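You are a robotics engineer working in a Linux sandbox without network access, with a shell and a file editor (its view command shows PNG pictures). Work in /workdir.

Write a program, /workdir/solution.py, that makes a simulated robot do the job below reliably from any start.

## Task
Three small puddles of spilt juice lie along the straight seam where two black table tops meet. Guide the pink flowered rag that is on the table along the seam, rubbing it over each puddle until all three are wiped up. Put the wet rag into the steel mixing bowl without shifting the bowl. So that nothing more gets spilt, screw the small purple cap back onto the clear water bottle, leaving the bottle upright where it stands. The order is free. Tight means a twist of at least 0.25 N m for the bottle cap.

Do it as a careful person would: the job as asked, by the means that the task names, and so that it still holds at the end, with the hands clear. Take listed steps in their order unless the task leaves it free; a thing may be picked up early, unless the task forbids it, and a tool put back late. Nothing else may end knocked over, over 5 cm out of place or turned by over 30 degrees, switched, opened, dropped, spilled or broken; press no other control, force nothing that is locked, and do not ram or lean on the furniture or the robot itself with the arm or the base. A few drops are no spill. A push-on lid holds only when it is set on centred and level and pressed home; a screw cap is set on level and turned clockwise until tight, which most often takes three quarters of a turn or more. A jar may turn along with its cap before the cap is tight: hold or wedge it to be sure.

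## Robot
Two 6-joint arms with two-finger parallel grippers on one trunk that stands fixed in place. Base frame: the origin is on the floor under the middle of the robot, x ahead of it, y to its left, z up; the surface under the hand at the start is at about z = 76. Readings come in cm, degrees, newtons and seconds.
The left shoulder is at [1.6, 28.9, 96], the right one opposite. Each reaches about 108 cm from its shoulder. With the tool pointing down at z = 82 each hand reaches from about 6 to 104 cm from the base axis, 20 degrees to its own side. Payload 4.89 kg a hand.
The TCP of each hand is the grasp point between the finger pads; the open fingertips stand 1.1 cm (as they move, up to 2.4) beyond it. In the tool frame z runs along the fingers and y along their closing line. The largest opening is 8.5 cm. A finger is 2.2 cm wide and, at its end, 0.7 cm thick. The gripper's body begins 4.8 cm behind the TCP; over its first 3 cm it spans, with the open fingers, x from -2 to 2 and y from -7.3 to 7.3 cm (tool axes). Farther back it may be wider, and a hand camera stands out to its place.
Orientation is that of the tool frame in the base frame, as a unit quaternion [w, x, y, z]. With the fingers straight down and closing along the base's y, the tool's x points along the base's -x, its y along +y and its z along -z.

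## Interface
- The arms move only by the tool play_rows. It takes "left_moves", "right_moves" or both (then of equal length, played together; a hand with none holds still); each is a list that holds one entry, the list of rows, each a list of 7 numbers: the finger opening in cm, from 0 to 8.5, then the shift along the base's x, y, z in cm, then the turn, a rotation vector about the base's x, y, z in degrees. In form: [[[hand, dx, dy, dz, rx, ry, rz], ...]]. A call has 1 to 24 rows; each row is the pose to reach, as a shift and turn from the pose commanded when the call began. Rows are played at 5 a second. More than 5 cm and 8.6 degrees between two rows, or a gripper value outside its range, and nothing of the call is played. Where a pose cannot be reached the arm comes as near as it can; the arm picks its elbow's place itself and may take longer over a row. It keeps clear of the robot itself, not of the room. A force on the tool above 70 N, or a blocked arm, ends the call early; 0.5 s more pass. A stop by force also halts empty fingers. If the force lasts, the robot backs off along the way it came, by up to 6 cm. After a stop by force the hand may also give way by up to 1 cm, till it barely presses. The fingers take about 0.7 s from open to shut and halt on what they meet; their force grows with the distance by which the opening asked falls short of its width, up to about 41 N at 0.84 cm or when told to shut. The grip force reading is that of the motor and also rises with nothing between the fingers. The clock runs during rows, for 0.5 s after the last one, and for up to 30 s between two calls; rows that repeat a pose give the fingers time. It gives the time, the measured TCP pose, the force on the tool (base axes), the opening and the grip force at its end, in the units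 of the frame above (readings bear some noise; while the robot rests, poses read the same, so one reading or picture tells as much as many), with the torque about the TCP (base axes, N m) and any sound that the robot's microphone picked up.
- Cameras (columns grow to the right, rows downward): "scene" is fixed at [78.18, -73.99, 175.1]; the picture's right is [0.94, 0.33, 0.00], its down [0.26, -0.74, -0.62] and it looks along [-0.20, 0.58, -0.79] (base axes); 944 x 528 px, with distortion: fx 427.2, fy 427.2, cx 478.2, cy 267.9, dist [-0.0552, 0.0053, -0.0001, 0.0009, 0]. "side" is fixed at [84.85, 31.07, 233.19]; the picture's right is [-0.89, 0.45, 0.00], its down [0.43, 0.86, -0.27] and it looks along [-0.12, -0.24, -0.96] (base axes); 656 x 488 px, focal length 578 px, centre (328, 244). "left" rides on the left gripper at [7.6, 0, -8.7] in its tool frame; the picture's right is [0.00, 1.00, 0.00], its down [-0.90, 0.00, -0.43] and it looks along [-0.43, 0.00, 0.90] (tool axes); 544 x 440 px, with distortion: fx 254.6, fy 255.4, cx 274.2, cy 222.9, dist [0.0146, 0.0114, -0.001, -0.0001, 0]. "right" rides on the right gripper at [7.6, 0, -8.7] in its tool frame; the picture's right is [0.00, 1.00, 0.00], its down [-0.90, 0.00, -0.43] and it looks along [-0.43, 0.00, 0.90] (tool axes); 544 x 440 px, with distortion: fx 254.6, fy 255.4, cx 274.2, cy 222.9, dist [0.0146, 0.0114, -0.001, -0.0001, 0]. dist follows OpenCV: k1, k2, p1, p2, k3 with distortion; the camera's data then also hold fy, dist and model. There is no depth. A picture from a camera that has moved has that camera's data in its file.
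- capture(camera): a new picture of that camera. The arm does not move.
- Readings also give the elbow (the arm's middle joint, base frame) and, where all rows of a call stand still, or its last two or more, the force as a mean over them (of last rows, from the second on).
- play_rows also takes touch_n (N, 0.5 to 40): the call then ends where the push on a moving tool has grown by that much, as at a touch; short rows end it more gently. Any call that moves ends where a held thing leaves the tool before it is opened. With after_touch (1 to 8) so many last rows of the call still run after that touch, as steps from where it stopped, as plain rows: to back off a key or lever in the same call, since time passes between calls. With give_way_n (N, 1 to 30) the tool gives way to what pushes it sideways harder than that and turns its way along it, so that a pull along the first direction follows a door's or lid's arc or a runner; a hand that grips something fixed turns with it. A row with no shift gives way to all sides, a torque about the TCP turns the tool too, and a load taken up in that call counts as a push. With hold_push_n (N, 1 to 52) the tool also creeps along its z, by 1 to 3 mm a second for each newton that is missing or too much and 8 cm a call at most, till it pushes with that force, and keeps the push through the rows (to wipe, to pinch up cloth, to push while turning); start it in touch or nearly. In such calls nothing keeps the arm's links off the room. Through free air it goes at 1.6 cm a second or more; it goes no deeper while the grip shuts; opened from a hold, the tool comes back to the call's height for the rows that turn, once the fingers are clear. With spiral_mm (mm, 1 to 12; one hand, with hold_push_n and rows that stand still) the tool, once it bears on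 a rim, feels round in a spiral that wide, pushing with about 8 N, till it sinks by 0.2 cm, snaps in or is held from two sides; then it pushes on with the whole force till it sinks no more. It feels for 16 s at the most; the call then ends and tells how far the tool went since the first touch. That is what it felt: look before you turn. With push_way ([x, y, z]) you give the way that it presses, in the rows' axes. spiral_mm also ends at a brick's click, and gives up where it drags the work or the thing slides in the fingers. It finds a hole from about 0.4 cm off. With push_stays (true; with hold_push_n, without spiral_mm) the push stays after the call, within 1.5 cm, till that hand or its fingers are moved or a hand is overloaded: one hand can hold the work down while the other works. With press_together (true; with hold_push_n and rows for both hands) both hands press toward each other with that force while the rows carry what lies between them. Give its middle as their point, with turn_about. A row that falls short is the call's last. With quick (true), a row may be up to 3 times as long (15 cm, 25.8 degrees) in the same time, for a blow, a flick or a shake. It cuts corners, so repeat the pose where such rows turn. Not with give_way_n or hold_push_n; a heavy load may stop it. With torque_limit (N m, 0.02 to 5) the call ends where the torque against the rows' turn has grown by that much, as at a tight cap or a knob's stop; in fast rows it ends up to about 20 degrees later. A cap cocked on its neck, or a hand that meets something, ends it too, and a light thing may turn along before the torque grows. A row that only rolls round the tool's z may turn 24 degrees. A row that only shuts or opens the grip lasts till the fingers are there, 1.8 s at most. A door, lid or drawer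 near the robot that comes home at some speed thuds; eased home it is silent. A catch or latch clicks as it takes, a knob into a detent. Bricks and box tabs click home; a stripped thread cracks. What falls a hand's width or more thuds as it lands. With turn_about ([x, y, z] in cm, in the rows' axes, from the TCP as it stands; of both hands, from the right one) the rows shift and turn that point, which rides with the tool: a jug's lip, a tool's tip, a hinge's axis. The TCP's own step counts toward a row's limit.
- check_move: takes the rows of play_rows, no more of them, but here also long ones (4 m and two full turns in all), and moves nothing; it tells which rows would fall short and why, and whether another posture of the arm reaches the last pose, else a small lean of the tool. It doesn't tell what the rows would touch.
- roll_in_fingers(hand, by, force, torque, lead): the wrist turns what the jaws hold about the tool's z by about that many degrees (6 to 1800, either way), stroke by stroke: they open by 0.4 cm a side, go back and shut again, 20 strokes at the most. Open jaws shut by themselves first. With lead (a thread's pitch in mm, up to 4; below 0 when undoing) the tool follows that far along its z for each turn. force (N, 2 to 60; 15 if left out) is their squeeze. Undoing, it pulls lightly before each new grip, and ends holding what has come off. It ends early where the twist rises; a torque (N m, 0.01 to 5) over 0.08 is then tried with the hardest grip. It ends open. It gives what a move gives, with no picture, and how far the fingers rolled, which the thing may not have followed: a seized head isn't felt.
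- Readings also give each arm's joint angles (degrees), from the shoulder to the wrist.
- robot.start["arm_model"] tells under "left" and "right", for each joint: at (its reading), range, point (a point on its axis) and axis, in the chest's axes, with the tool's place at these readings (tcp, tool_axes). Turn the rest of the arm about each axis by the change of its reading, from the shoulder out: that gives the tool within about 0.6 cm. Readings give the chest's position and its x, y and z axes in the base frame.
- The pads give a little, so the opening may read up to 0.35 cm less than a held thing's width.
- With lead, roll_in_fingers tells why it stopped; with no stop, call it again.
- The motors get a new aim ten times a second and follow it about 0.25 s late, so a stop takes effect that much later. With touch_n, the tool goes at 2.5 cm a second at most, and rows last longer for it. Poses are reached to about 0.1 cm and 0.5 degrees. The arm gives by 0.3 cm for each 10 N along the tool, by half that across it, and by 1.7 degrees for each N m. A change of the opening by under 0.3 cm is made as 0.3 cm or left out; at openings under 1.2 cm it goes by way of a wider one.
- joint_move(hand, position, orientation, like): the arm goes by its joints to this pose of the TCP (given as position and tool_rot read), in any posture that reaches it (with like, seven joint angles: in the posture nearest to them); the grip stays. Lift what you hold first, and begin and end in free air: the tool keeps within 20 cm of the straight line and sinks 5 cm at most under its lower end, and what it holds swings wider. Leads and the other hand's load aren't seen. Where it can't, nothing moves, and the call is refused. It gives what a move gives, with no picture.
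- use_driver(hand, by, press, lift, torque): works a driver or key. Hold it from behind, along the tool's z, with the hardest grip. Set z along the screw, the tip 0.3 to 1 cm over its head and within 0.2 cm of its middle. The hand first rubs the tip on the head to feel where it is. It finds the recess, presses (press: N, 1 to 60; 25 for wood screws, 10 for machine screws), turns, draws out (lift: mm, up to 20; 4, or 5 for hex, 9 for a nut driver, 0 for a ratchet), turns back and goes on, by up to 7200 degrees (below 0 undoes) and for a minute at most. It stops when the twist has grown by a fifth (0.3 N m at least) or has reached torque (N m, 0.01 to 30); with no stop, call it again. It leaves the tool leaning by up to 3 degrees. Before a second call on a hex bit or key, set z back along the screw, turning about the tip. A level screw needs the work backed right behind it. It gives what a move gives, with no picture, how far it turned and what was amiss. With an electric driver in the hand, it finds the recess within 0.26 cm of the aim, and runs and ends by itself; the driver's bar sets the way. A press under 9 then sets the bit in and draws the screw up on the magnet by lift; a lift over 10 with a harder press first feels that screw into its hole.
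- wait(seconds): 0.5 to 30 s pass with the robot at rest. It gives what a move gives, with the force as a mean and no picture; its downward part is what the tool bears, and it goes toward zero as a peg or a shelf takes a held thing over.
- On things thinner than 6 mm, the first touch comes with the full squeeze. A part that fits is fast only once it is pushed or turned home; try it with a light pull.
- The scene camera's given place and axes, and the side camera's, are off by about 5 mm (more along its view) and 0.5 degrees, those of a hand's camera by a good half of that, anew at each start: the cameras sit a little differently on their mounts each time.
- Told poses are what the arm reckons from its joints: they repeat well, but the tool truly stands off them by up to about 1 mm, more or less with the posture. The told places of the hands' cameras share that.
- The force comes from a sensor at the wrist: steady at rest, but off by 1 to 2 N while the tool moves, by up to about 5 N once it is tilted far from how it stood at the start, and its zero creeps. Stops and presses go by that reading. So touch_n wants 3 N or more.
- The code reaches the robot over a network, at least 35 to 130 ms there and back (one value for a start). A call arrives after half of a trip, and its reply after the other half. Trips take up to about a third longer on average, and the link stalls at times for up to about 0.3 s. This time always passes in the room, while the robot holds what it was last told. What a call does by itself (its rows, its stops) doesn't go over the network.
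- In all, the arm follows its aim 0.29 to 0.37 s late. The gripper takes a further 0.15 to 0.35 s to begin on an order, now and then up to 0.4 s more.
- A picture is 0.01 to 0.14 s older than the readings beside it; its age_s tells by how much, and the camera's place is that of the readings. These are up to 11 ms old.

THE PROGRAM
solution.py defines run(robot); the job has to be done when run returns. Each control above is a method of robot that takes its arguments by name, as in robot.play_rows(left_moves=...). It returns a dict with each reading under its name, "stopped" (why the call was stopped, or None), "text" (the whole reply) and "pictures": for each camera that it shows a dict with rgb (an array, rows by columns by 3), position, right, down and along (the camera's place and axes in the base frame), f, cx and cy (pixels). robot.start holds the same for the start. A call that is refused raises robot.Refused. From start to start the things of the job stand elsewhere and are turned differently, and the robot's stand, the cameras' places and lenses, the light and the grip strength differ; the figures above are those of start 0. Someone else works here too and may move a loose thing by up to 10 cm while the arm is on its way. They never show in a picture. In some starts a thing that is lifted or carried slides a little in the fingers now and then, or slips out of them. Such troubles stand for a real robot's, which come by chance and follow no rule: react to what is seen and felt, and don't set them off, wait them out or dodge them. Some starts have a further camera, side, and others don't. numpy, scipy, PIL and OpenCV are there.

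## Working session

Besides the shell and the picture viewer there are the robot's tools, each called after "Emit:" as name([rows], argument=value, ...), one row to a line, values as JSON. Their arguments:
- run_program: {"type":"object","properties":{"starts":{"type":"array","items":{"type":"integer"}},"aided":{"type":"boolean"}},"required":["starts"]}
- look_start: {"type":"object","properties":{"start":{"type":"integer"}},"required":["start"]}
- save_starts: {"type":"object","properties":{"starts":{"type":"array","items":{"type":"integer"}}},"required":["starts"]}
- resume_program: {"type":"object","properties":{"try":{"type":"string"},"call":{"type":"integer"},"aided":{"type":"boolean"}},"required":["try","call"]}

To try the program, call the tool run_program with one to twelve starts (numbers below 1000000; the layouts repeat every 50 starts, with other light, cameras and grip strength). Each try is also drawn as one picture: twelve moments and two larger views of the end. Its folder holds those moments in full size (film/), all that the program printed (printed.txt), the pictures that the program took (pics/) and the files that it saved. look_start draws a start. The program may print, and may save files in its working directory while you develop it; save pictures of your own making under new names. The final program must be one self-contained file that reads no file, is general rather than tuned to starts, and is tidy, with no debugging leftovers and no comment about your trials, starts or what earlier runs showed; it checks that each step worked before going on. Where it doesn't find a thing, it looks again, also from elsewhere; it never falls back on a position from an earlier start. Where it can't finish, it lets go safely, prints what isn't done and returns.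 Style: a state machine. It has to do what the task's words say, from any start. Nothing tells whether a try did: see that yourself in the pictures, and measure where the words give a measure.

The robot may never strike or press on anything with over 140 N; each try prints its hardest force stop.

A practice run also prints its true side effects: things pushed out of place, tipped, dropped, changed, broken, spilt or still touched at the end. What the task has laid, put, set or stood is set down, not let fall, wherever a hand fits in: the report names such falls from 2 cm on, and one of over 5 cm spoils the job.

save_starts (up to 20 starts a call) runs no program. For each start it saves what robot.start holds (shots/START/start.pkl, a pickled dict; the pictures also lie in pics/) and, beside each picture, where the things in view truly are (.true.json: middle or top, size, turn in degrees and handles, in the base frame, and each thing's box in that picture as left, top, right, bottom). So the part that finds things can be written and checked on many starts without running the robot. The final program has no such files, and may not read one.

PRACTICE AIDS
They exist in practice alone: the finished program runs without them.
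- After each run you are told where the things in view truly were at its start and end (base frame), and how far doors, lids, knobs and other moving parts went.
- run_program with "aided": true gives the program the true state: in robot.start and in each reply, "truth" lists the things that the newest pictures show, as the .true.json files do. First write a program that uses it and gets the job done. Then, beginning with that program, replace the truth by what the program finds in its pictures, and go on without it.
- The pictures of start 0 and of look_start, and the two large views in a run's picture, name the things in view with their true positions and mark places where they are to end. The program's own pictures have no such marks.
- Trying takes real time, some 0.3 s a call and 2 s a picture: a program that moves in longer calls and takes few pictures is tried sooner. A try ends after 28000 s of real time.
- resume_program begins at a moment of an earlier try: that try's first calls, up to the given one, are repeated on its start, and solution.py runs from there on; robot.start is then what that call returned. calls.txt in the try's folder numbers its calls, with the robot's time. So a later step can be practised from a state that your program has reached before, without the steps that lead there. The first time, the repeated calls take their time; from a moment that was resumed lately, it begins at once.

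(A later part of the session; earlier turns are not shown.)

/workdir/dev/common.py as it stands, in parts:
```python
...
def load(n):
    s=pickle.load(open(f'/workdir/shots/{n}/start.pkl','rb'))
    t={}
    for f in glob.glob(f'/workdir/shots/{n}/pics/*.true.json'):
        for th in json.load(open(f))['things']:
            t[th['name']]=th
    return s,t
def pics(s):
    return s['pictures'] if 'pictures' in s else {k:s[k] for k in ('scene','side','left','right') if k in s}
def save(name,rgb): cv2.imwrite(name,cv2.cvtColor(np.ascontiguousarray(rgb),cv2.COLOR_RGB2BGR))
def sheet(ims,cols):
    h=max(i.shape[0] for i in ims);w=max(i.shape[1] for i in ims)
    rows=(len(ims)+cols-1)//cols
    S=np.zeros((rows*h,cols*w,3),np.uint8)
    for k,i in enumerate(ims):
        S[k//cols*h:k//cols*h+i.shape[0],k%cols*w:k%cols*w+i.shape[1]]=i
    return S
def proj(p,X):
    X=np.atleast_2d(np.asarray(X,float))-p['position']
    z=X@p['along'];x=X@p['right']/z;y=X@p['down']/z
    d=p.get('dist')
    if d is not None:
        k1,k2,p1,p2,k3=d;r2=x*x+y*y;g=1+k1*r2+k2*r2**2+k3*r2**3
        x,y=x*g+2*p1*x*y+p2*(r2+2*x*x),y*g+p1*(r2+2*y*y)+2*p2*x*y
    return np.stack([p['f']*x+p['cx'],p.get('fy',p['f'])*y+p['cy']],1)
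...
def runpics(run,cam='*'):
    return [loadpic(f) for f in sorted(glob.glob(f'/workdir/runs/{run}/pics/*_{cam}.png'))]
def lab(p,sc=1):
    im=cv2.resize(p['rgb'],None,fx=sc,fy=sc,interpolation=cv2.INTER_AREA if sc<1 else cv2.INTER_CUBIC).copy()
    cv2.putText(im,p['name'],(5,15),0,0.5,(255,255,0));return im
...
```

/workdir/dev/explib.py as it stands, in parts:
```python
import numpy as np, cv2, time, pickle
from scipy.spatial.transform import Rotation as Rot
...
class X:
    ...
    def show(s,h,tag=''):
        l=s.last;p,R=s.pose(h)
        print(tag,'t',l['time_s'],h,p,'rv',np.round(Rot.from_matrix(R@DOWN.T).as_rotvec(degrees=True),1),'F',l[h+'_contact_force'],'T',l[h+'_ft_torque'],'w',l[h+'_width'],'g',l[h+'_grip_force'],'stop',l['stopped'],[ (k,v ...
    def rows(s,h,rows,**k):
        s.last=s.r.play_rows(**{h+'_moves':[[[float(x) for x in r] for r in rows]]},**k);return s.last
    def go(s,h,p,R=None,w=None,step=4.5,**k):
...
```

Emit:
resume_program(try="005_start1", call=23, aided=true)

```text
start 1: the program ran to its end; ended at 158 s after 58 calls; force stops 0; side effects: none; picture: runs/010_start1/film.png
truly, at the start (base frame, cm): spare flowered rag middle [91.3, -42.1, 76.7], its own corners [[92.7, -27.9, 76.1], [85.5, -42.9, 76.2], [89.2, -55.9, 76.2], [94.5, -40.6, 78.5]], 41% lying open; steel mixing bowl middle [63.9, -5.5, 82.2], turned -90.0 degrees; water bottle middle [87.2, 41.1, 87.8], turned 38.0 degrees; bucket lid middle [55.6, 50.3, 103.8], turned 90.0 degrees; bottle cap middle [57.0, 22.0, 76.7], turned 90.0 degrees; red bucket middle [55.6, 50.3, 88.8], turned 90.0 degrees; birthday candle pack middle [76.7, 20.8, 76.9], turned 90.0 degrees
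truly, at the end (base frame, cm): spare flowered rag middle [63.8, -5.6, 78.9], its own corners [[61.8, -10.8, 76.5], [63.3, -11.9, 77.4], [63.2, -3.3, 76.6], [65.0, -0.4, 77.5]], 16% lying open; steel mixing bowl middle [63.9, -5.5, 82.2], turned -90.0 degrees; water bottle middle [87.2, 41.1, 87.8], turned 38.0 degrees; bucket lid middle [55.6, 50.3, 103.8], turned 90.0 degrees; bottle cap middle [57.0, 22.0, 76.7], turned 90.0 degrees; red bucket middle [55.6, 50.3, 88.8], turned 90.0 degrees; birthday candle pack middle [76.7, 20.8, 76.9], turned 90.0 degrees
 ] F [3.2, 0.0, 7.8] T [0.06, 0.05, 0.02] w 0.33 g 5.6 stop None []
go t 116.8 right [ 42.88 -32.1   78.72] rv [-0.4  0.4 89.8] F [0.6, -3.5, 8.9] T [0.0, 0.02, 0.01] w 0.33 g 5.5 stop None []
go t 122.1 right [ 75.89 -31.86  78.68] rv [-0.1  0.3 90. ] F [-1.6, -0.7, 7.7] T [0.05, 0.14, -0.01] w 0.33 g 5.3 stop None []
go t 123.8 right [ 72.   -35.52  99.67] rv [ 0.   0.  89.9] F [1.1, 0.5, 0.6] T [-0.07, 0.15, 0.03] w 0.33 g 6.2 stop None []
go t 125.3 right [ 60.02 -27.03 108.  ] rv [-0.1  0.  90.4] F [0.4, -0.3, -0.1] T [0.03, 0.06, -0.01] w 0.33 g 5.2 stop None []
go t 127.2 right [ 76.08 -36.46  92.06] rv [ 0.3  0.3 90.4] F [0.9, -0.5, 1.0] T [0.06, 0.12, 0.0] w 0.33 g 5.8 stop None []
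go t 128.5 right [ 75.97 -36.53  79.95] rv [ 0.1  0.1 90.4] F [1.0, -0.8, 1.5] T [0.07, 0.12, 0.0] w 0.33 g 5.7 stop None []
go t 130.0 right [ 76.03 -36.46  78.87] rv [ 0.   0.1 90.4] F [0.2, -0.2, 2.9] T [0.03, 0.02, 0.0] w 0.33 g 5.7 stop stopped in row 3 (right hand): the force on the tool changed by as much as was asked; the commanded pose now lies on the row's line, as far along as the tool got []
go t 130.9 right [ 76.02 -36.49  78.76] rv [-0.1  0.1 90.4] F [0.3, 0.8, 7.2] T [0.04, 0.04, 0.01] w 0.33 g 5.8 stop None []
go t 136.2 right [ 43.09 -36.53  78.72] rv [-0.5 -0.1 90.5] F [3.6, -0.6, 11.6] T [0.02, -0.06, 0.04] w 0.33 g 5.8 stop None []
go t 137.3 right [ 42.9  -34.64  78.71] rv [-0.5  0.3 90.4] F [1.3, -3.7, 12.0] T [-0.1, 0.11, -0.02] w 0.33 g 5.2 stop None []
go t 142.6 right [ 75.96 -34.37  78.69] rv [-0.1  0.3 90.4] F [-2.7, -0.2, 12.0] T [-0.17, 0.08, -0.01] w 0.33 g 5.9 stop None []
go t 144.3 right [ 71.99 -35.51  99.49] rv [ 0.1  0.1 90.3] F [0.1, 0.1, 0.8] T [-0.04, -0.01, -0.02] w 0.33 g 5.6 stop None []
go t 145.8 right [ 59.97 -26.99 107.99] rv [-0.3  0.  89.9] F [0.6, -0.6, 1.0] T [0.06, 0.09, -0.01] w 0.33 g 5.4 stop None []
go t 147.5 right [ 63.92  -5.46 110.04] rv [-0.3  0.1 89.9] F [0.5, -0.3, 0.3] T [0.05, 0.05, 0.0] w 0.33 g 5.1 stop None []
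go t 151.2 right [63.93 -5.5  84.04] rv [-0.1  0.  89.9] F [0.1, -0.3, 0.8] T [0.03, 0.03, 0.02] w 0.33 g 6.0 stop None []
grip t 153.6 right [63.93 -5.51 84.05] rv [-0.1  0.  89.9] F [0.3, -0.4, 0.7] T [0.03, 0.05, 0.01] w 5.03 g 0.0 stop None []
go t 156.5 right [ 63.92  -5.49 105.  ] rv [-0.3 -0.1 89.9] F [0.3, 0.2, 0.8] T [-0.05, 0.07, -0.01] w 5.07 g 0.0 stop None []
go t 158.4 right [ 59.96 -27.08 107.95] rv [ 0.5  0.  89.8] F [-0.5, -0.4, 0.8] T [0.02, -0.08, 0.0] w 5.07 g 0.0 stop None []
```

```bash
cd /workdir/dev; cat >> common.py <<'EOF'
def ortho(p,x0,x1,y0,y1,res,z=76.):
    xs=np.arange(x0,x1,res);ys=np.arange(y0,y1,res)
    G=np.stack(np.meshgrid(xs,ys[::-1]),-1).reshape(-1,2)
    uv=proj(p,np.c_[G,np.full(len(G),z)]).reshape(len(ys),len(xs),2).astype(np.float32)
    return cv2.remap(p['rgb'],uv[...,0],uv[...,1],cv2.INTER_CUBIC)
EOF
python3 -c "
from common import *
P=runpics('010_start1','right');print([p['name'] for p in P])
ims=[]
for p in P[:6]+P[-1:]:
    o=ortho(p,35,85,-45,-25,.1).astype(np.float32);ims.append(np.clip(o*1.8,0,255).astype(np.uint8))
    b=cv2.GaussianBlur(o,(0,0),2);c=np.log((b[...,0]+5)/(b[...,2]+5));c-=np.median(c)
    ims.append(np.repeat(np.clip(60+c*600,0,255)[...,None],3,2).astype(np.uint8))
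save('a.png',sheet(ims,2))
save('b.png',sheet([lab(p,.7) for p in P[6:10]],4))
"
```

```text
['033_right', '036_right', '049_right', '062_right', '075_right', '088_right', '090_right', '093_right', '096_right', '098_right', '101_right']
```

View /workdir/dev/a.png

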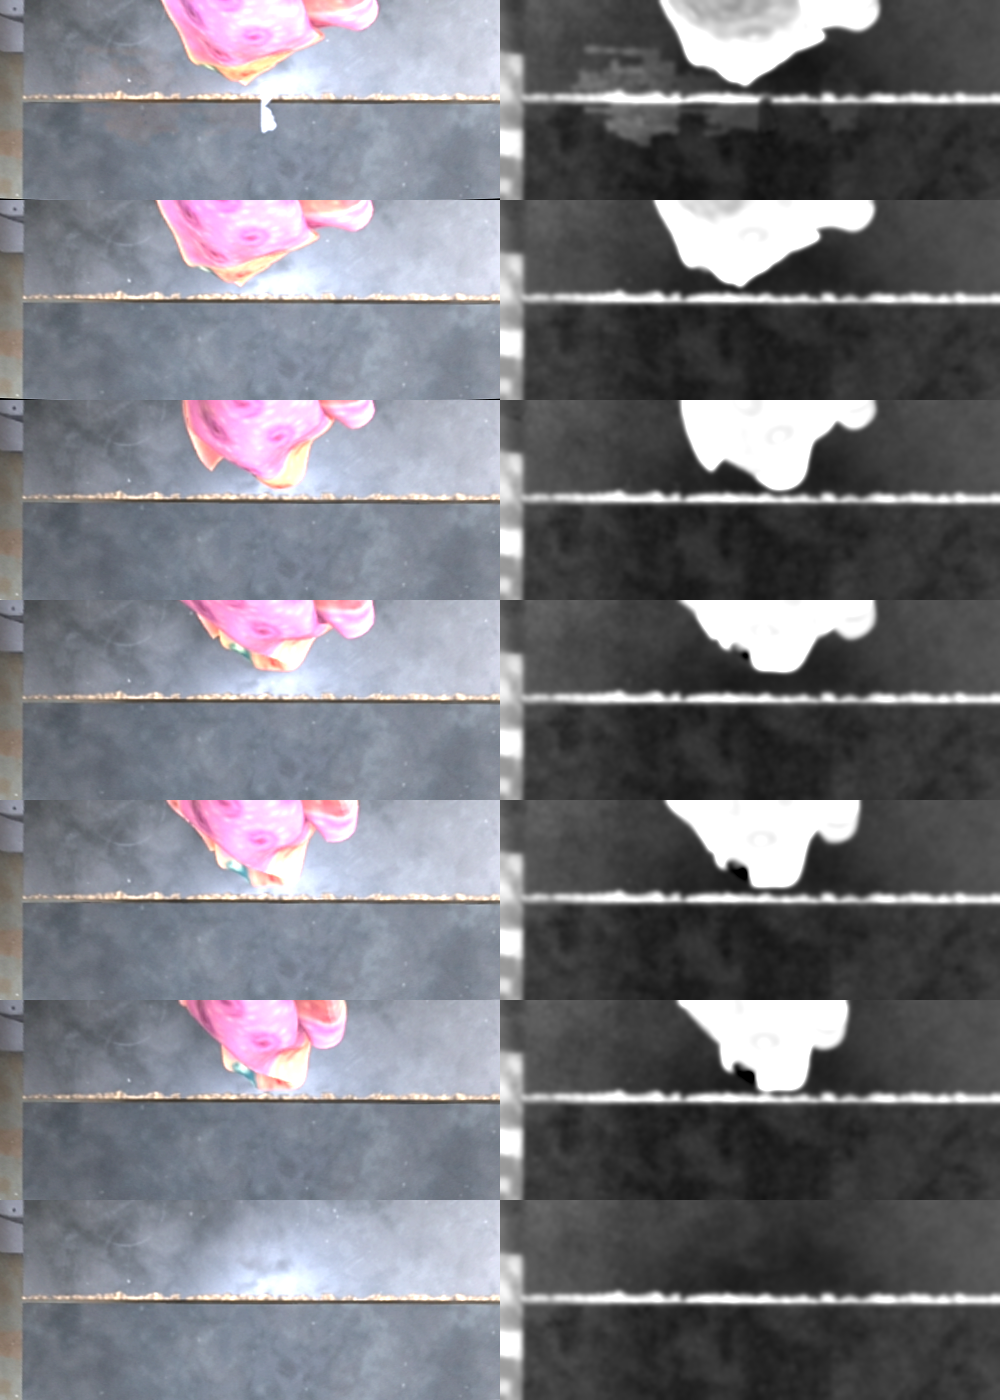

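View /workdir/dev/b.png

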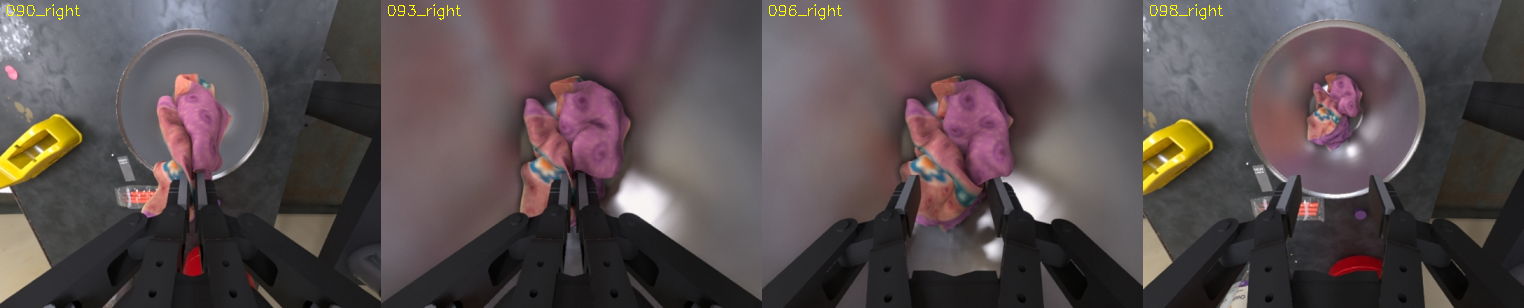

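```bash
cd /workdir/dev && cat > st.py <<'EOF'
from common import *
def feat(p,X,k=0):
    uv=proj(p,X);h,w=p['rgb'].shape[:2]
    ok=(uv[:,0]>1)&(uv[:,0]<w-2)&(uv[:,1]>1)&(uv[:,1]<h-2)&((np.atleast_2d(X)-p['position'])@p['along']>0)
    if not ok.any(): return None
    c=np.median(p['rgb'][np.round(uv[ok,1]).astype(int),np.round(uv[ok,0]).astype(int)].astype(float),0)
    L=np.log(c+8);return [(L[0]+L[2])/2-L[1],L[0]-L[2],c.max()]
S={}
for n in range(50):
    s,t=load(n);b=np.array(t['water bottle']['centre']);d=np.r_[b[:2]-[87.2,41.1],0]
    for c,p in pics(s).items():
        g=np.array([[x,y,76] for x in range(42,80,3) for y in range(-60,20,3)])+d
        v=p['position'][:2]-b[:2];v/=np.linalg.norm(v)
        items={'table':g,'cap':[[57,22,77.4]+d],'pud':[[48.5,-34.5,76]+d,[58.6,-34.5,76]+d,[69,-34.5,76]+d],'salmon':[[89,-52,76.5]+d],'mag':[[95,-40,77]+d],'bag':[[102,-58,78]+d],'bucket':[[55,42,103.5]+d],'band':[np.r_[b[:2]+2.9*v,84.3]],'cream':[np.r_[b[:2]+2.9*v,z] for z in (86,87,88,89,90)]}
        for k,X in items.items():
            f=feat(p,np.array(X))
            if f: S.setdefault((k,c),[]).append(f)
for k in sorted(S):
    a=np.array(S[k]);print(k,len(a),*[np.round(np.percentile(a[:,i],[5,25,50,75,95]),2) for i in range(3)])
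# unwrap of the label
ims=[]
P={p['name']:p for p in runpics('005_start1','left')}
for nme in('035_left','038_left','040_left'):
    p=P[nme];a=np.radians(np.arange(-200,20,.5));z=np.arange(102,75,-.04)
    A,Z=np.meshgrid(a,z);X=np.stack([87.2+2.95*np.cos(A),41.07+2.95*np.sin(A),Z],-1)
    uv=proj(p,X.reshape(-1,3)).reshape(*A.shape,2).astype(np.float32)
    im=cv2.remap(p['rgb'],uv[...,0],uv[...,1],cv2.INTER_CUBIC)
    for zz in range(76,102,1): r=int((102-zz)/.04);cv2.line(im,(0,r),(10,r),(255,255,0));cv2.putText(im,str(zz),(12,r+4),0,.4,(255,255,0))
    ims.append(im)
save('a.png',sheet(ims,3))
EOF
python3 st.py
```

```text
('bag', 'left') 11 [0.04 0.17 0.21 0.26 0.28] [-0.04 -0.02 -0.02  0.01  0.07] [ 43.  125.5 135.  159.5 171.5]
('bag', 'right') 50 [-0.04 -0.    0.13  0.31  0.32] [-0.08 -0.02  0.05  0.2   0.28] [ 28.35  36.5   46.   139.75 156.2 ]
('bag', 'scene') 11 [0.3  0.31 0.31 0.32 0.34] [-0.15 -0.11 -0.08 -0.02  0.02] [115.5 118.5 125.  136.5 148.5]
('bag', 'side') 48 [0.25 0.27 0.28 0.29 0.3 ] [-0.13 -0.1  -0.05 -0.01  0.05] [124.35 132.75 137.   144.25 154.3 ]
('band', 'left') 50 [-0.    0.01  0.02  0.07  0.4 ] [-0.07  0.01  0.07  0.13  0.22] [ 25.35  34.5   45.    83.   104.6 ]
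('band', 'right') 7 [-0.02  0.05  0.16  0.38  0.41] [-0.14 -0.08 -0.01  0.    0.06] [ 79.9  83.5  86.   99.5 110.6]
('band', 'scene') 48 [-0.03 -0.01  0.01  0.16  0.32] [-0.1  -0.02  0.03  0.1   0.17] [ 66.7   83.    93.   113.75 206.95]
('band', 'side') 50 [-0.02 -0.01  0.02  0.08  0.19] [-0.02  0.    0.06  0.13  0.19] [ 52.9   69.75  94.   116.25 214.6 ]
('bucket', 'left') 27 [0.93 1.   1.07 1.12 1.18] [1.37 1.48 1.56 1.61 1.72] [221.  234.5 249.  255.  255. ]
('bucket', 'scene') 50 [0.87 1.04 1.16 1.29 1.41] [1.45 1.57 1.64 1.74 1.82] [185.25 211.5  226.   233.75 254.55]
('bucket', 'side') 50 [0.09 1.2  1.26 1.31 1.36] [0.16 1.59 1.65 1.72 1.81] [121.9  219.5  229.   237.5  253.55]
('cap', 'left') 50 [0.32 0.33 0.35 0.36 0.39] [-0.22 -0.18 -0.13 -0.08 -0.02] [122.25 134.   143.5  153.5  173.55]
('cap', 'right') 32 [0.29 0.42 0.43 0.44 0.47] [-0.21 -0.15 -0.12 -0.06 -0.01] [119.2  129.75 138.   145.   158.35]
('cap', 'scene') 50 [0.02 0.27 0.36 0.39 0.47] [-0.22 -0.16 -0.1  -0.06  0.02] [ 48.45  79.   112.   123.75 132.1 ]
('cap', 'side') 50 [0.24 0.32 0.35 0.39 0.41] [-0.21 -0.18 -0.12 -0.08 -0.03] [107.7  118.25 126.   133.   143.  ]
('cream', 'left') 50 [-0.02 -0.    0.01  0.02  0.04] [-0.    0.08  0.16  0.23  0.28] [ 23.9   33.25  44.5  129.25 168.8 ]
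('cream', 'right') 7 [-0.02 -0.01 -0.    0.01  0.09] [0.08 0.12 0.13 0.16 0.25] [147.1  153.25 181.   183.75 197.05]
('cream', 'scene') 50 [-0.06 -0.03 -0.02 -0.    0.03] [0.03 0.1  0.16 0.2  0.27] [116.8  157.25 168.5  182.5  208.1 ]
('cream', 'side') 50 [-0.03 -0.02 -0.01  0.01  0.06] [-0.01  0.06  0.14  0.2   0.26] [ 55.8  87.  145.  170.  186.1]
('mag', 'left') 50 [0.13 0.34 0.36 0.39 0.43] [-0.06 -0.02  0.01  0.06  0.12] [ 98.4  210.5  223.   246.75 255.  ]
('mag', 'right') 50 [0.33 0.36 0.37 0.4  0.5 ] [-0.06 -0.02  0.02  0.05  0.1 ] [183.7  199.25 225.   236.5  255.  ]
('mag', 'scene') 50 [0.22 0.32 0.36 0.39 0.43] [-0.08 -0.01  0.03  0.07  0.16] [176.05 200.5  215.   230.75 244.4 ]
('mag', 'side') 50 [0.33 0.35 0.37 0.39 0.46] [-0.06 -0.01  0.03  0.06  0.13] [177.6  203.   217.5  226.75 244.65]
('pud', 'left') 46 [-0.1  -0.07 -0.04 -0.01  0.02] [0.   0.33 0.69 0.81 0.92] [130.62 180.   192.   205.75 226.38]
('pud', 'right') 50 [-0.11 -0.08 -0.07 -0.05 -0.03] [0.64 0.72 0.77 0.84 0.91] [172.9  186.5  194.   207.75 221.85]
('pud', 'scene') 50 [-0.11 -0.09 -0.08 -0.05  0.  ] [0.22 0.71 0.82 0.93 1.01] [ 82.05 161.   166.5  182.   195.  ]
('pud', 'side') 50 [-0.08 -0.07 -0.05 -0.03  0.  ] [0.36 0.65 0.72 0.8  0.87] [151.35 166.25 179.   187.75 198.2 ]
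('salmon', 'left') 18 [0.07 0.09 0.11 0.15 0.22] [0.15 0.18 0.26 0.32 0.35] [208.9 238.5 248.5 255.  255. ]
('salmon', 'right') 50 [-0.05 -0.01  0.09  0.13  0.16] [0.09 0.18 0.26 0.32 0.39] [ 30.35  35.5   59.5  247.5  255.  ]
('salmon', 'scene') 50 [0.09 0.14 0.16 0.21 0.28] [0.21 0.26 0.3  0.36 0.43] [205.6  225.75 237.5  242.75 255.  ]
('salmon', 'side') 50 [0.1  0.13 0.15 0.2  0.26] [0.21 0.26 0.32 0.38 0.44] [197.55 233.   245.   253.   255.  ]
('table', 'left') 50 [-0.01  0.    0.01  0.01  0.03] [-0.13 -0.09 -0.04  0.03  0.09] [ 88.45  97.62 106.   111.75 121.78]
('table', 'right') 50 [-0.02 -0.01 -0.    0.01  0.01] [-0.15 -0.1  -0.05  0.02  0.06] [69.9  77.25 83.   90.   98.55]
('table', 'scene') 50 [-0.02 -0.01 -0.01 -0.    0.01] [-0.15 -0.1  -0.06 -0.    0.03] [57.45 63.   66.   70.   75.55]
('table', 'side') 50 [-0.02 -0.01  0.01  0.02  0.03] [-0.14 -0.1  -0.06 -0.01  0.06] [72.   78.   79.5  83.75 90.  ]
```

View /workdir/dev/a.png

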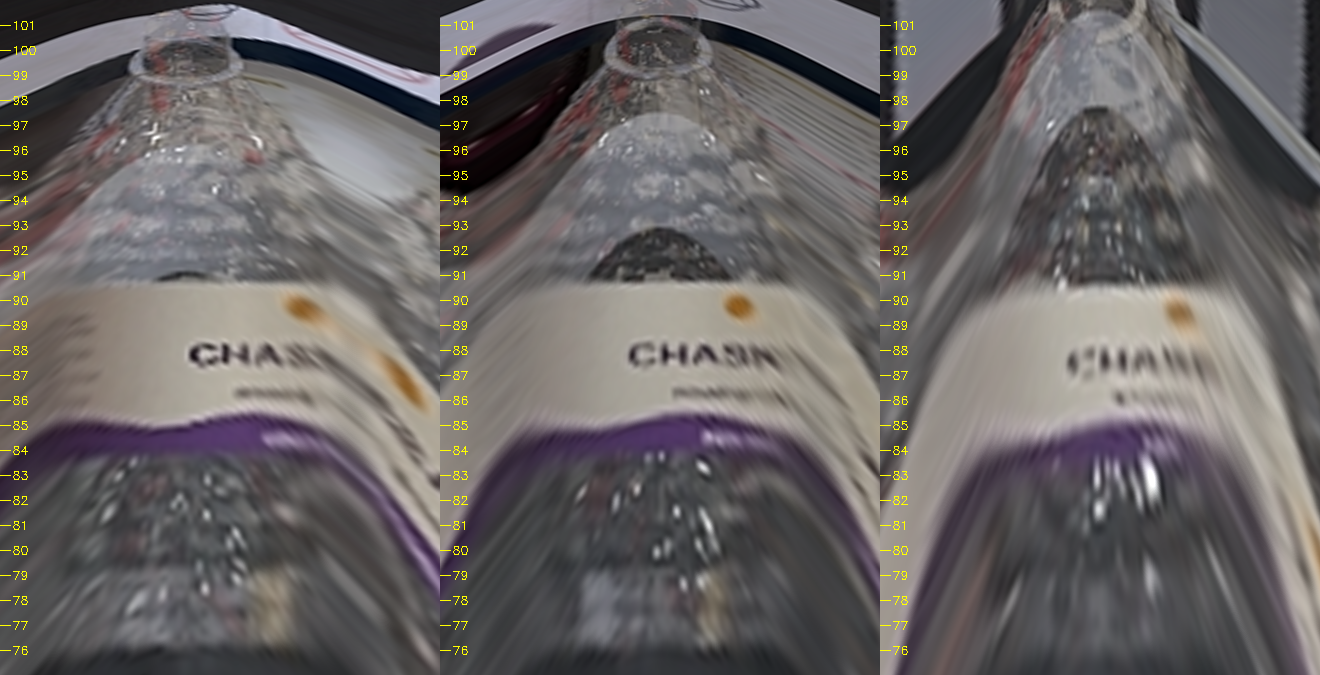

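```bash
cd /workdir/dev && cat > e6.py <<'EOF'
def tr(robot):
    T={t['name']:t for t in robot.capture(camera='left')['truth']}
    print('   TRUTH',[(n,t['centre'],t['yaw'],t['tilt']) for n,t in T.items() if 'bottle' in n]);return T
def run(robot):
    x=X(robot);x.w['left']=0
    def r(tag,rows,**k): x.rows('left',rows,**k);x.show('left',tag)
    for i in range(3): r('zero',[[0,0,0,0,0,0,0]])
    for i in range(6): r('+x.03',[[0,.03,0,0,0,0,0]])
    for i in range(6): r('-x.03',[[0,-.03,0,0,0,0,0]])
    for i in range(4):
        r('up',[[0,0,0,.3,0,0,0]]);r('dn',[[0,0,0,-.3,0,0,0]])
    for i in range(3):
        r('up',[[0,0,0,.1*(j+1),0,0,0] for j in range(3)]);r('dn',[[0,0,0,-.1*(j+1),0,0,0] for j in range(3)]+[[0,0,0,-.3,0,0,0]]*3)
    x.go('left',[87.22+.2,41.07,102.2])
    r('spiral',[[0,0,0,0,0,0,0]]*4,hold_push_n=6,spiral_mm=3);print(x.last['text'][:600]);tr(robot)
EOF
cat explib.py e6.py > ../solution.py
```

```text
(no output)
```

Emit:
resume_program(try="006_start1", call=65, aided=true)

```text
start 1: the program ran to its end; ended at 123 s after 32 calls; force stops 0; side effects: bottle/cap is still touched; picture: runs/011_start1/film.png
truly, at the start (base frame, cm): spare flowered rag middle [91.3, -42.1, 76.7], its own corners [[92.7, -27.9, 76.1], [85.5, -42.9, 76.2], [89.2, -55.9, 76.2], [94.5, -40.6, 78.5]], 41% lying open; steel mixing bowl middle [63.9, -5.5, 82.2], turned -90.0 degrees; water bottle middle [87.2, 41.1, 87.8], turned 38.0 degrees; bucket lid middle [55.6, 50.3, 103.8], turned 90.0 degrees; bottle cap middle [57.0, 22.0, 76.7], turned 90.0 degrees; red bucket middle [55.6, 50.3, 88.8], turned 90.0 degrees; birthday candle pack middle [76.7, 20.8, 76.9], turned 90.0 degrees
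truly, at the end (base frame, cm): spare flowered rag middle [91.3, -42.1, 76.7], its own corners [[92.7, -27.9, 76.1], [85.5, -42.9, 76.2], [89.2, -55.9, 76.2], [94.5, -40.6, 78.5]], 41% lying open; steel mixing bowl middle [63.9, -5.5, 82.2], turned -90.0 degrees; water bottle middle [87.1, 40.9, 87.8], turned 37.0 degrees; bottle cap middle [87.4, 40.8, 100.2], turned 119.0 degrees; carton lid middle [86.9, 59.6, 103.3], turned to -0.0 degrees (shut 0.0, open 115.0); decorating set carton middle [86.9, 59.8, 98.5], turned 90.0 degrees; glaze pail lid middle [94.2, 59.5, 93.6], turned 32.0 degrees; berry filling pail lid middle [75.3, 60.2, 93.6], turned 82.0 degrees; glaze pail middle [94.2, 59.5, 84.6], turned 32.0 degrees; glaze pail handle middle [95.6, 65.0, 88.2], turned to -0.0 degrees (shut 0.0, open 236.0); berry filling pail middle [75.3, 60.2, 84.6], turned 82.0 degrees; bucket lid middle [55.6, 50.3, 103.8], turned 90.0 degrees; birthday candle pack middle [76.7, 20.8, 76.9], turned 90.0 degrees; red bucket middle [55.6, 50.3, 88.8], turned 90.0 degrees; torn wrapper middle [82.1, 11.3, 76.0], its own corners [[84.1, 7.7, 76.0], [82.9, 15.4, 76.0], [80.1, 15.0, 76.1], [81.3, 7.3, 76.0]], 100% lying open; tape dispenser middle [101.9, 4.9, 81.1], turned 124.0 degrees
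truly, parts that move: carton lid turns from 0 (shut) to 115 (open) degrees: -0 at the start, -0 to -0 on the way, -0 at the end; glaze pail handle turns from 0 (shut) to 236 (open) degrees: -0 at the start, -0 to -0 on the way, -0 at the end
-01  1.199e+02] F [0.0, -0.3, 0.4] T [0.04, -0.02, 0.01] w 3.03 g 29.8 stop None []
dn t 91.5 left [ 87.19  41.07 102.3 ] rv [  0.    0.  119.9] F [0.2, -0.3, 1.0] T [0.04, 0.0, 0.0] w 3.03 g 29.3 stop None []
up t 92.4 left [ 87.18  41.05 102.61] rv [ 0.000e+00 -1.000e-01  1.199e+02] F [-0.3, 0.0, 0.7] T [0.0, -0.06, 0.0] w 3.03 g 29.4 stop None []
dn t 93.3 left [ 87.19  41.08 102.29] rv [  0.    0.  119.9] F [-0.3, 0.0, 0.2] T [-0.02, -0.07, 0.01] w 3.03 g 30.2 stop None []
up t 94.2 left [ 87.16  41.07 102.58] rv [  0.    0.  119.9] F [-0.1, -0.3, -0.1] T [0.03, -0.04, 0.0] w 3.03 g 30.2 stop None []
dn t 95.1 left [ 87.19  41.06 102.27] rv [  0.    0.  119.9] F [0.0, 0.2, 0.0] T [-0.03, -0.01, 0.01] w 3.03 g 29.1 stop None []
up t 96.4 left [ 87.18  41.07 102.57] rv [  0.    0.  119.9] F [-0.1, -0.8, -0.2] T [0.12, -0.04, -0.01] w 3.03 g 30.5 stop None []
dn t 98.3 left [ 87.2   41.07 102.27] rv [  0.    0.  119.9] F [-0.9, -0.5, 0.7] T [0.07, -0.15, 0.0] w 3.03 g 29.9 stop None []
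up t 99.6 left [ 87.19  41.06 102.58] rv [  0.    0.  119.9] F [-0.2, -0.4, 0.5] T [0.05, -0.05, 0.0] w 3.03 g 30.4 stop None []
dn t 101.5 left [ 87.17  41.05 102.29] rv [  0.    0.  119.9] F [-0.3, -1.0, 0.8] T [0.14, -0.05, 0.01] w 3.03 g 30.3 stop None []
up t 102.8 left [ 87.16  41.06 102.55] rv [  0.    0.  119.9] F [0.3, -1.0, 0.1] T [0.14, 0.03, 0.01] w 3.03 g 30.0 stop None []
dn t 104.7 left [ 87.18  41.08 102.35] rv [  0.    0.  119.9] F [0.0, 0.0, 0.4] T [0.0, -0.02, 0.01] w 3.03 g 30.0 stop None []
go t 105.6 left [ 87.39  41.04 102.11] rv [  0.    0.  119.9] F [-0.4, -0.3, 0.8] T [0.04, -0.07, 0.0] w 3.03 g 29.7 stop None []
spiral t 123.1 left [ 87.36  40.81 101.97] rv [-1.00e-01 -4.00e-01  1.19e+02] F [-0.6, 0.8, 7.3] T [0.02, -0.01, 0.01] w 3.03 g 29.8 stop None []
time_s: 123.1
left_position: [87.36, 40.81, 101.97]
left_tool_rot: [-0.003, 0.862, -0.508, 0.001]
left_contact_force: [-0.6, 0.8, 7.3]
left_mean force: [-0.25, -0.19, 6.48]
left_ft_torque: [0.02, -0.01, 0.01]
left_width: 3.03
left_grip_force: 29.8
left_joint angles: [-8.6, 46.8, 0.0, 41.7, 88.8, 90.2, 110.4]
left_elbow: [36.69, 45.9, 125.1]
right_position: [50.0, -35.02, 110.01]
right_tool_rot: [-0.004, -0.003, 1.0, 0.002]
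right_contact_force: [0.0, -0.4, 0.6]
right_mean force: [0.05, -0.41, 0.78]
right_ft_torque: [0.04, -0.02, 0.03]
right_width: 5.0
right_grip_force: 0.0
right_joint angles: [
   TRUTH [('water bottle', [87.1, 40.9, 87.8], 37.0, 1), ('bottle cap', [87.4, 40.8, 100.2], 119.0, 0)]
```

```bash
cd /workdir; sed -i 's/^import numpy as np, cv2, time, pickle/import numpy as np, cv2, time, pickle\nnp.set_printoptions(suppress=True)/' dev/explib.py; cut -c1-260 runs/011_start1/printed.txt | sed 's/ F \[.*stop None \[\]//'
```

```text
zero t 75.3 left [ 87.18  41.1  102.29] rv [  0.    0.  119.9]
zero t 76.3 left [ 87.18  41.1  102.29] rv [  0.    0.  119.9]
zero t 77.2 left [ 87.18  41.1  102.29] rv [  0.    0.  119.9]
+x.03 t 78.1 left [ 87.18  41.1  102.3 ] rv [  0.    0.  119.9]
+x.03 t 79.0 left [ 87.18  41.1  102.29] rv [  0.    0.  119.9]
+x.03 t 79.9 left [ 87.28  41.01 102.27] rv [  0.    0.  119.8]
+x.03 t 80.8 left [ 87.28  41.02 102.3 ] rv [  0.    0.  119.9]
+x.03 t 81.7 left [ 87.28  41.02 102.29] rv [  0.    0.  119.9]
+x.03 t 82.6 left [ 87.33  41.15 102.25] rv [  0.    0.  119.9]
-x.03 t 83.5 left [ 87.32  41.14 102.26] rv [  0.    0.  119.9]
-x.03 t 84.4 left [ 87.32  41.15 102.26] rv [  0.    0.  119.9]
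-x.03 t 85.3 left [ 87.29  41.03 102.26] rv [  0.    0.  119.7]
-x.03 t 86.2 left [ 87.29  41.03 102.26] rv [  0.    0.  119.9]
-x.03 t 87.1 left [ 87.19  41.07 102.29] rv [ 0.000e+00 -1.000e-01  1.199e+02]
-x.03 t 88.0 left [ 87.19  41.06 102.27] rv [  0.    0.  119.9]
up t 88.9 left [ 87.21  41.08 102.58] rv [ 0.000e+00 -1.000e-01  1.199e+02]
dn t 89.8 left [ 87.18  41.09 102.26] rv [  0.    0.  119.9]
up t 90.7 left [ 87.18  41.07 102.6 ] rv [ 0.000e+00 -1.000e-01  1.199e+02]
dn t 91.5 left [ 87.19  41.07 102.3 ] rv [  0.    0.  119.9]
up t 92.4 left [ 87.18  41.05 102.61] rv [ 0.000e+00 -1.000e-01  1.199e+02]
dn t 93.3 left [ 87.19  41.08 102.29] rv [  0.    0.  119.9]
up t 94.2 left [ 87.16  41.07 102.58] rv [  0.    0.  119.9]
dn t 95.1 left [ 87.19  41.06 102.27] rv [  0.    0.  119.9]
up t 96.4 left [ 87.18  41.07 102.57] rv [  0.    0.  119.9]
dn t 98.3 left [ 87.2   41.07 102.27] rv [  0.    0.  119.9]
up t 99.6 left [ 87.19  41.06 102.58] rv [  0.    0.  119.9]
dn t 101.5 left [ 87.17  41.05 102.29] rv [  0.    0.  119.9]
up t 102.8 left [ 87.16  41.06 102.55] rv [  0.    0.  119.9]
dn t 104.7 left [ 87.18  41.08 102.35] rv [  0.    0.  119.9]
go t 105.6 left [ 87.39  41.04 102.11] rv [  0.    0.  119.9]
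spiral t 123.1 left [ 87.36  40.81 101.97] rv [-1.00e-01 -4.00e-01  1.19e+02]
time_s: 123.1
left_position: [87.36, 40.81, 101.97]
left_tool_rot: [-0.003, 0.862, -0.508, 0.001]
left_contact_force: [-0.6, 0.8, 7.3]
left_mean force: [-0.25, -0.19, 6.48]
left_ft_torque: [0.02, -0.01, 0.01]
left_width: 3.03
left_grip_force: 29.8
left_joint angles: [-8.6, 46.8, 0.0, 41.7, 88.8, 90.2, 110.4]
left_elbow: [36.69, 45.9, 125.1]
right_position: [50.0, -35.02, 110.01]
right_tool_rot: [-0.004, -0.003, 1.0, 0.002]
right_contact_force: [0.0, -0.4, 0.6]
right_mean force: [0.05, -0.41, 0.78]
right_ft_torque: [0.04, -0.02, 0.03]
right_width: 5.0
right_grip_force: 0.0
right_joint angles: [
   TRUTH [('water bottle', [87.1, 40.9, 87.8], 37.0, 1), ('bottle cap', [87.4, 40.8, 100.2], 119.0, 0)]
```

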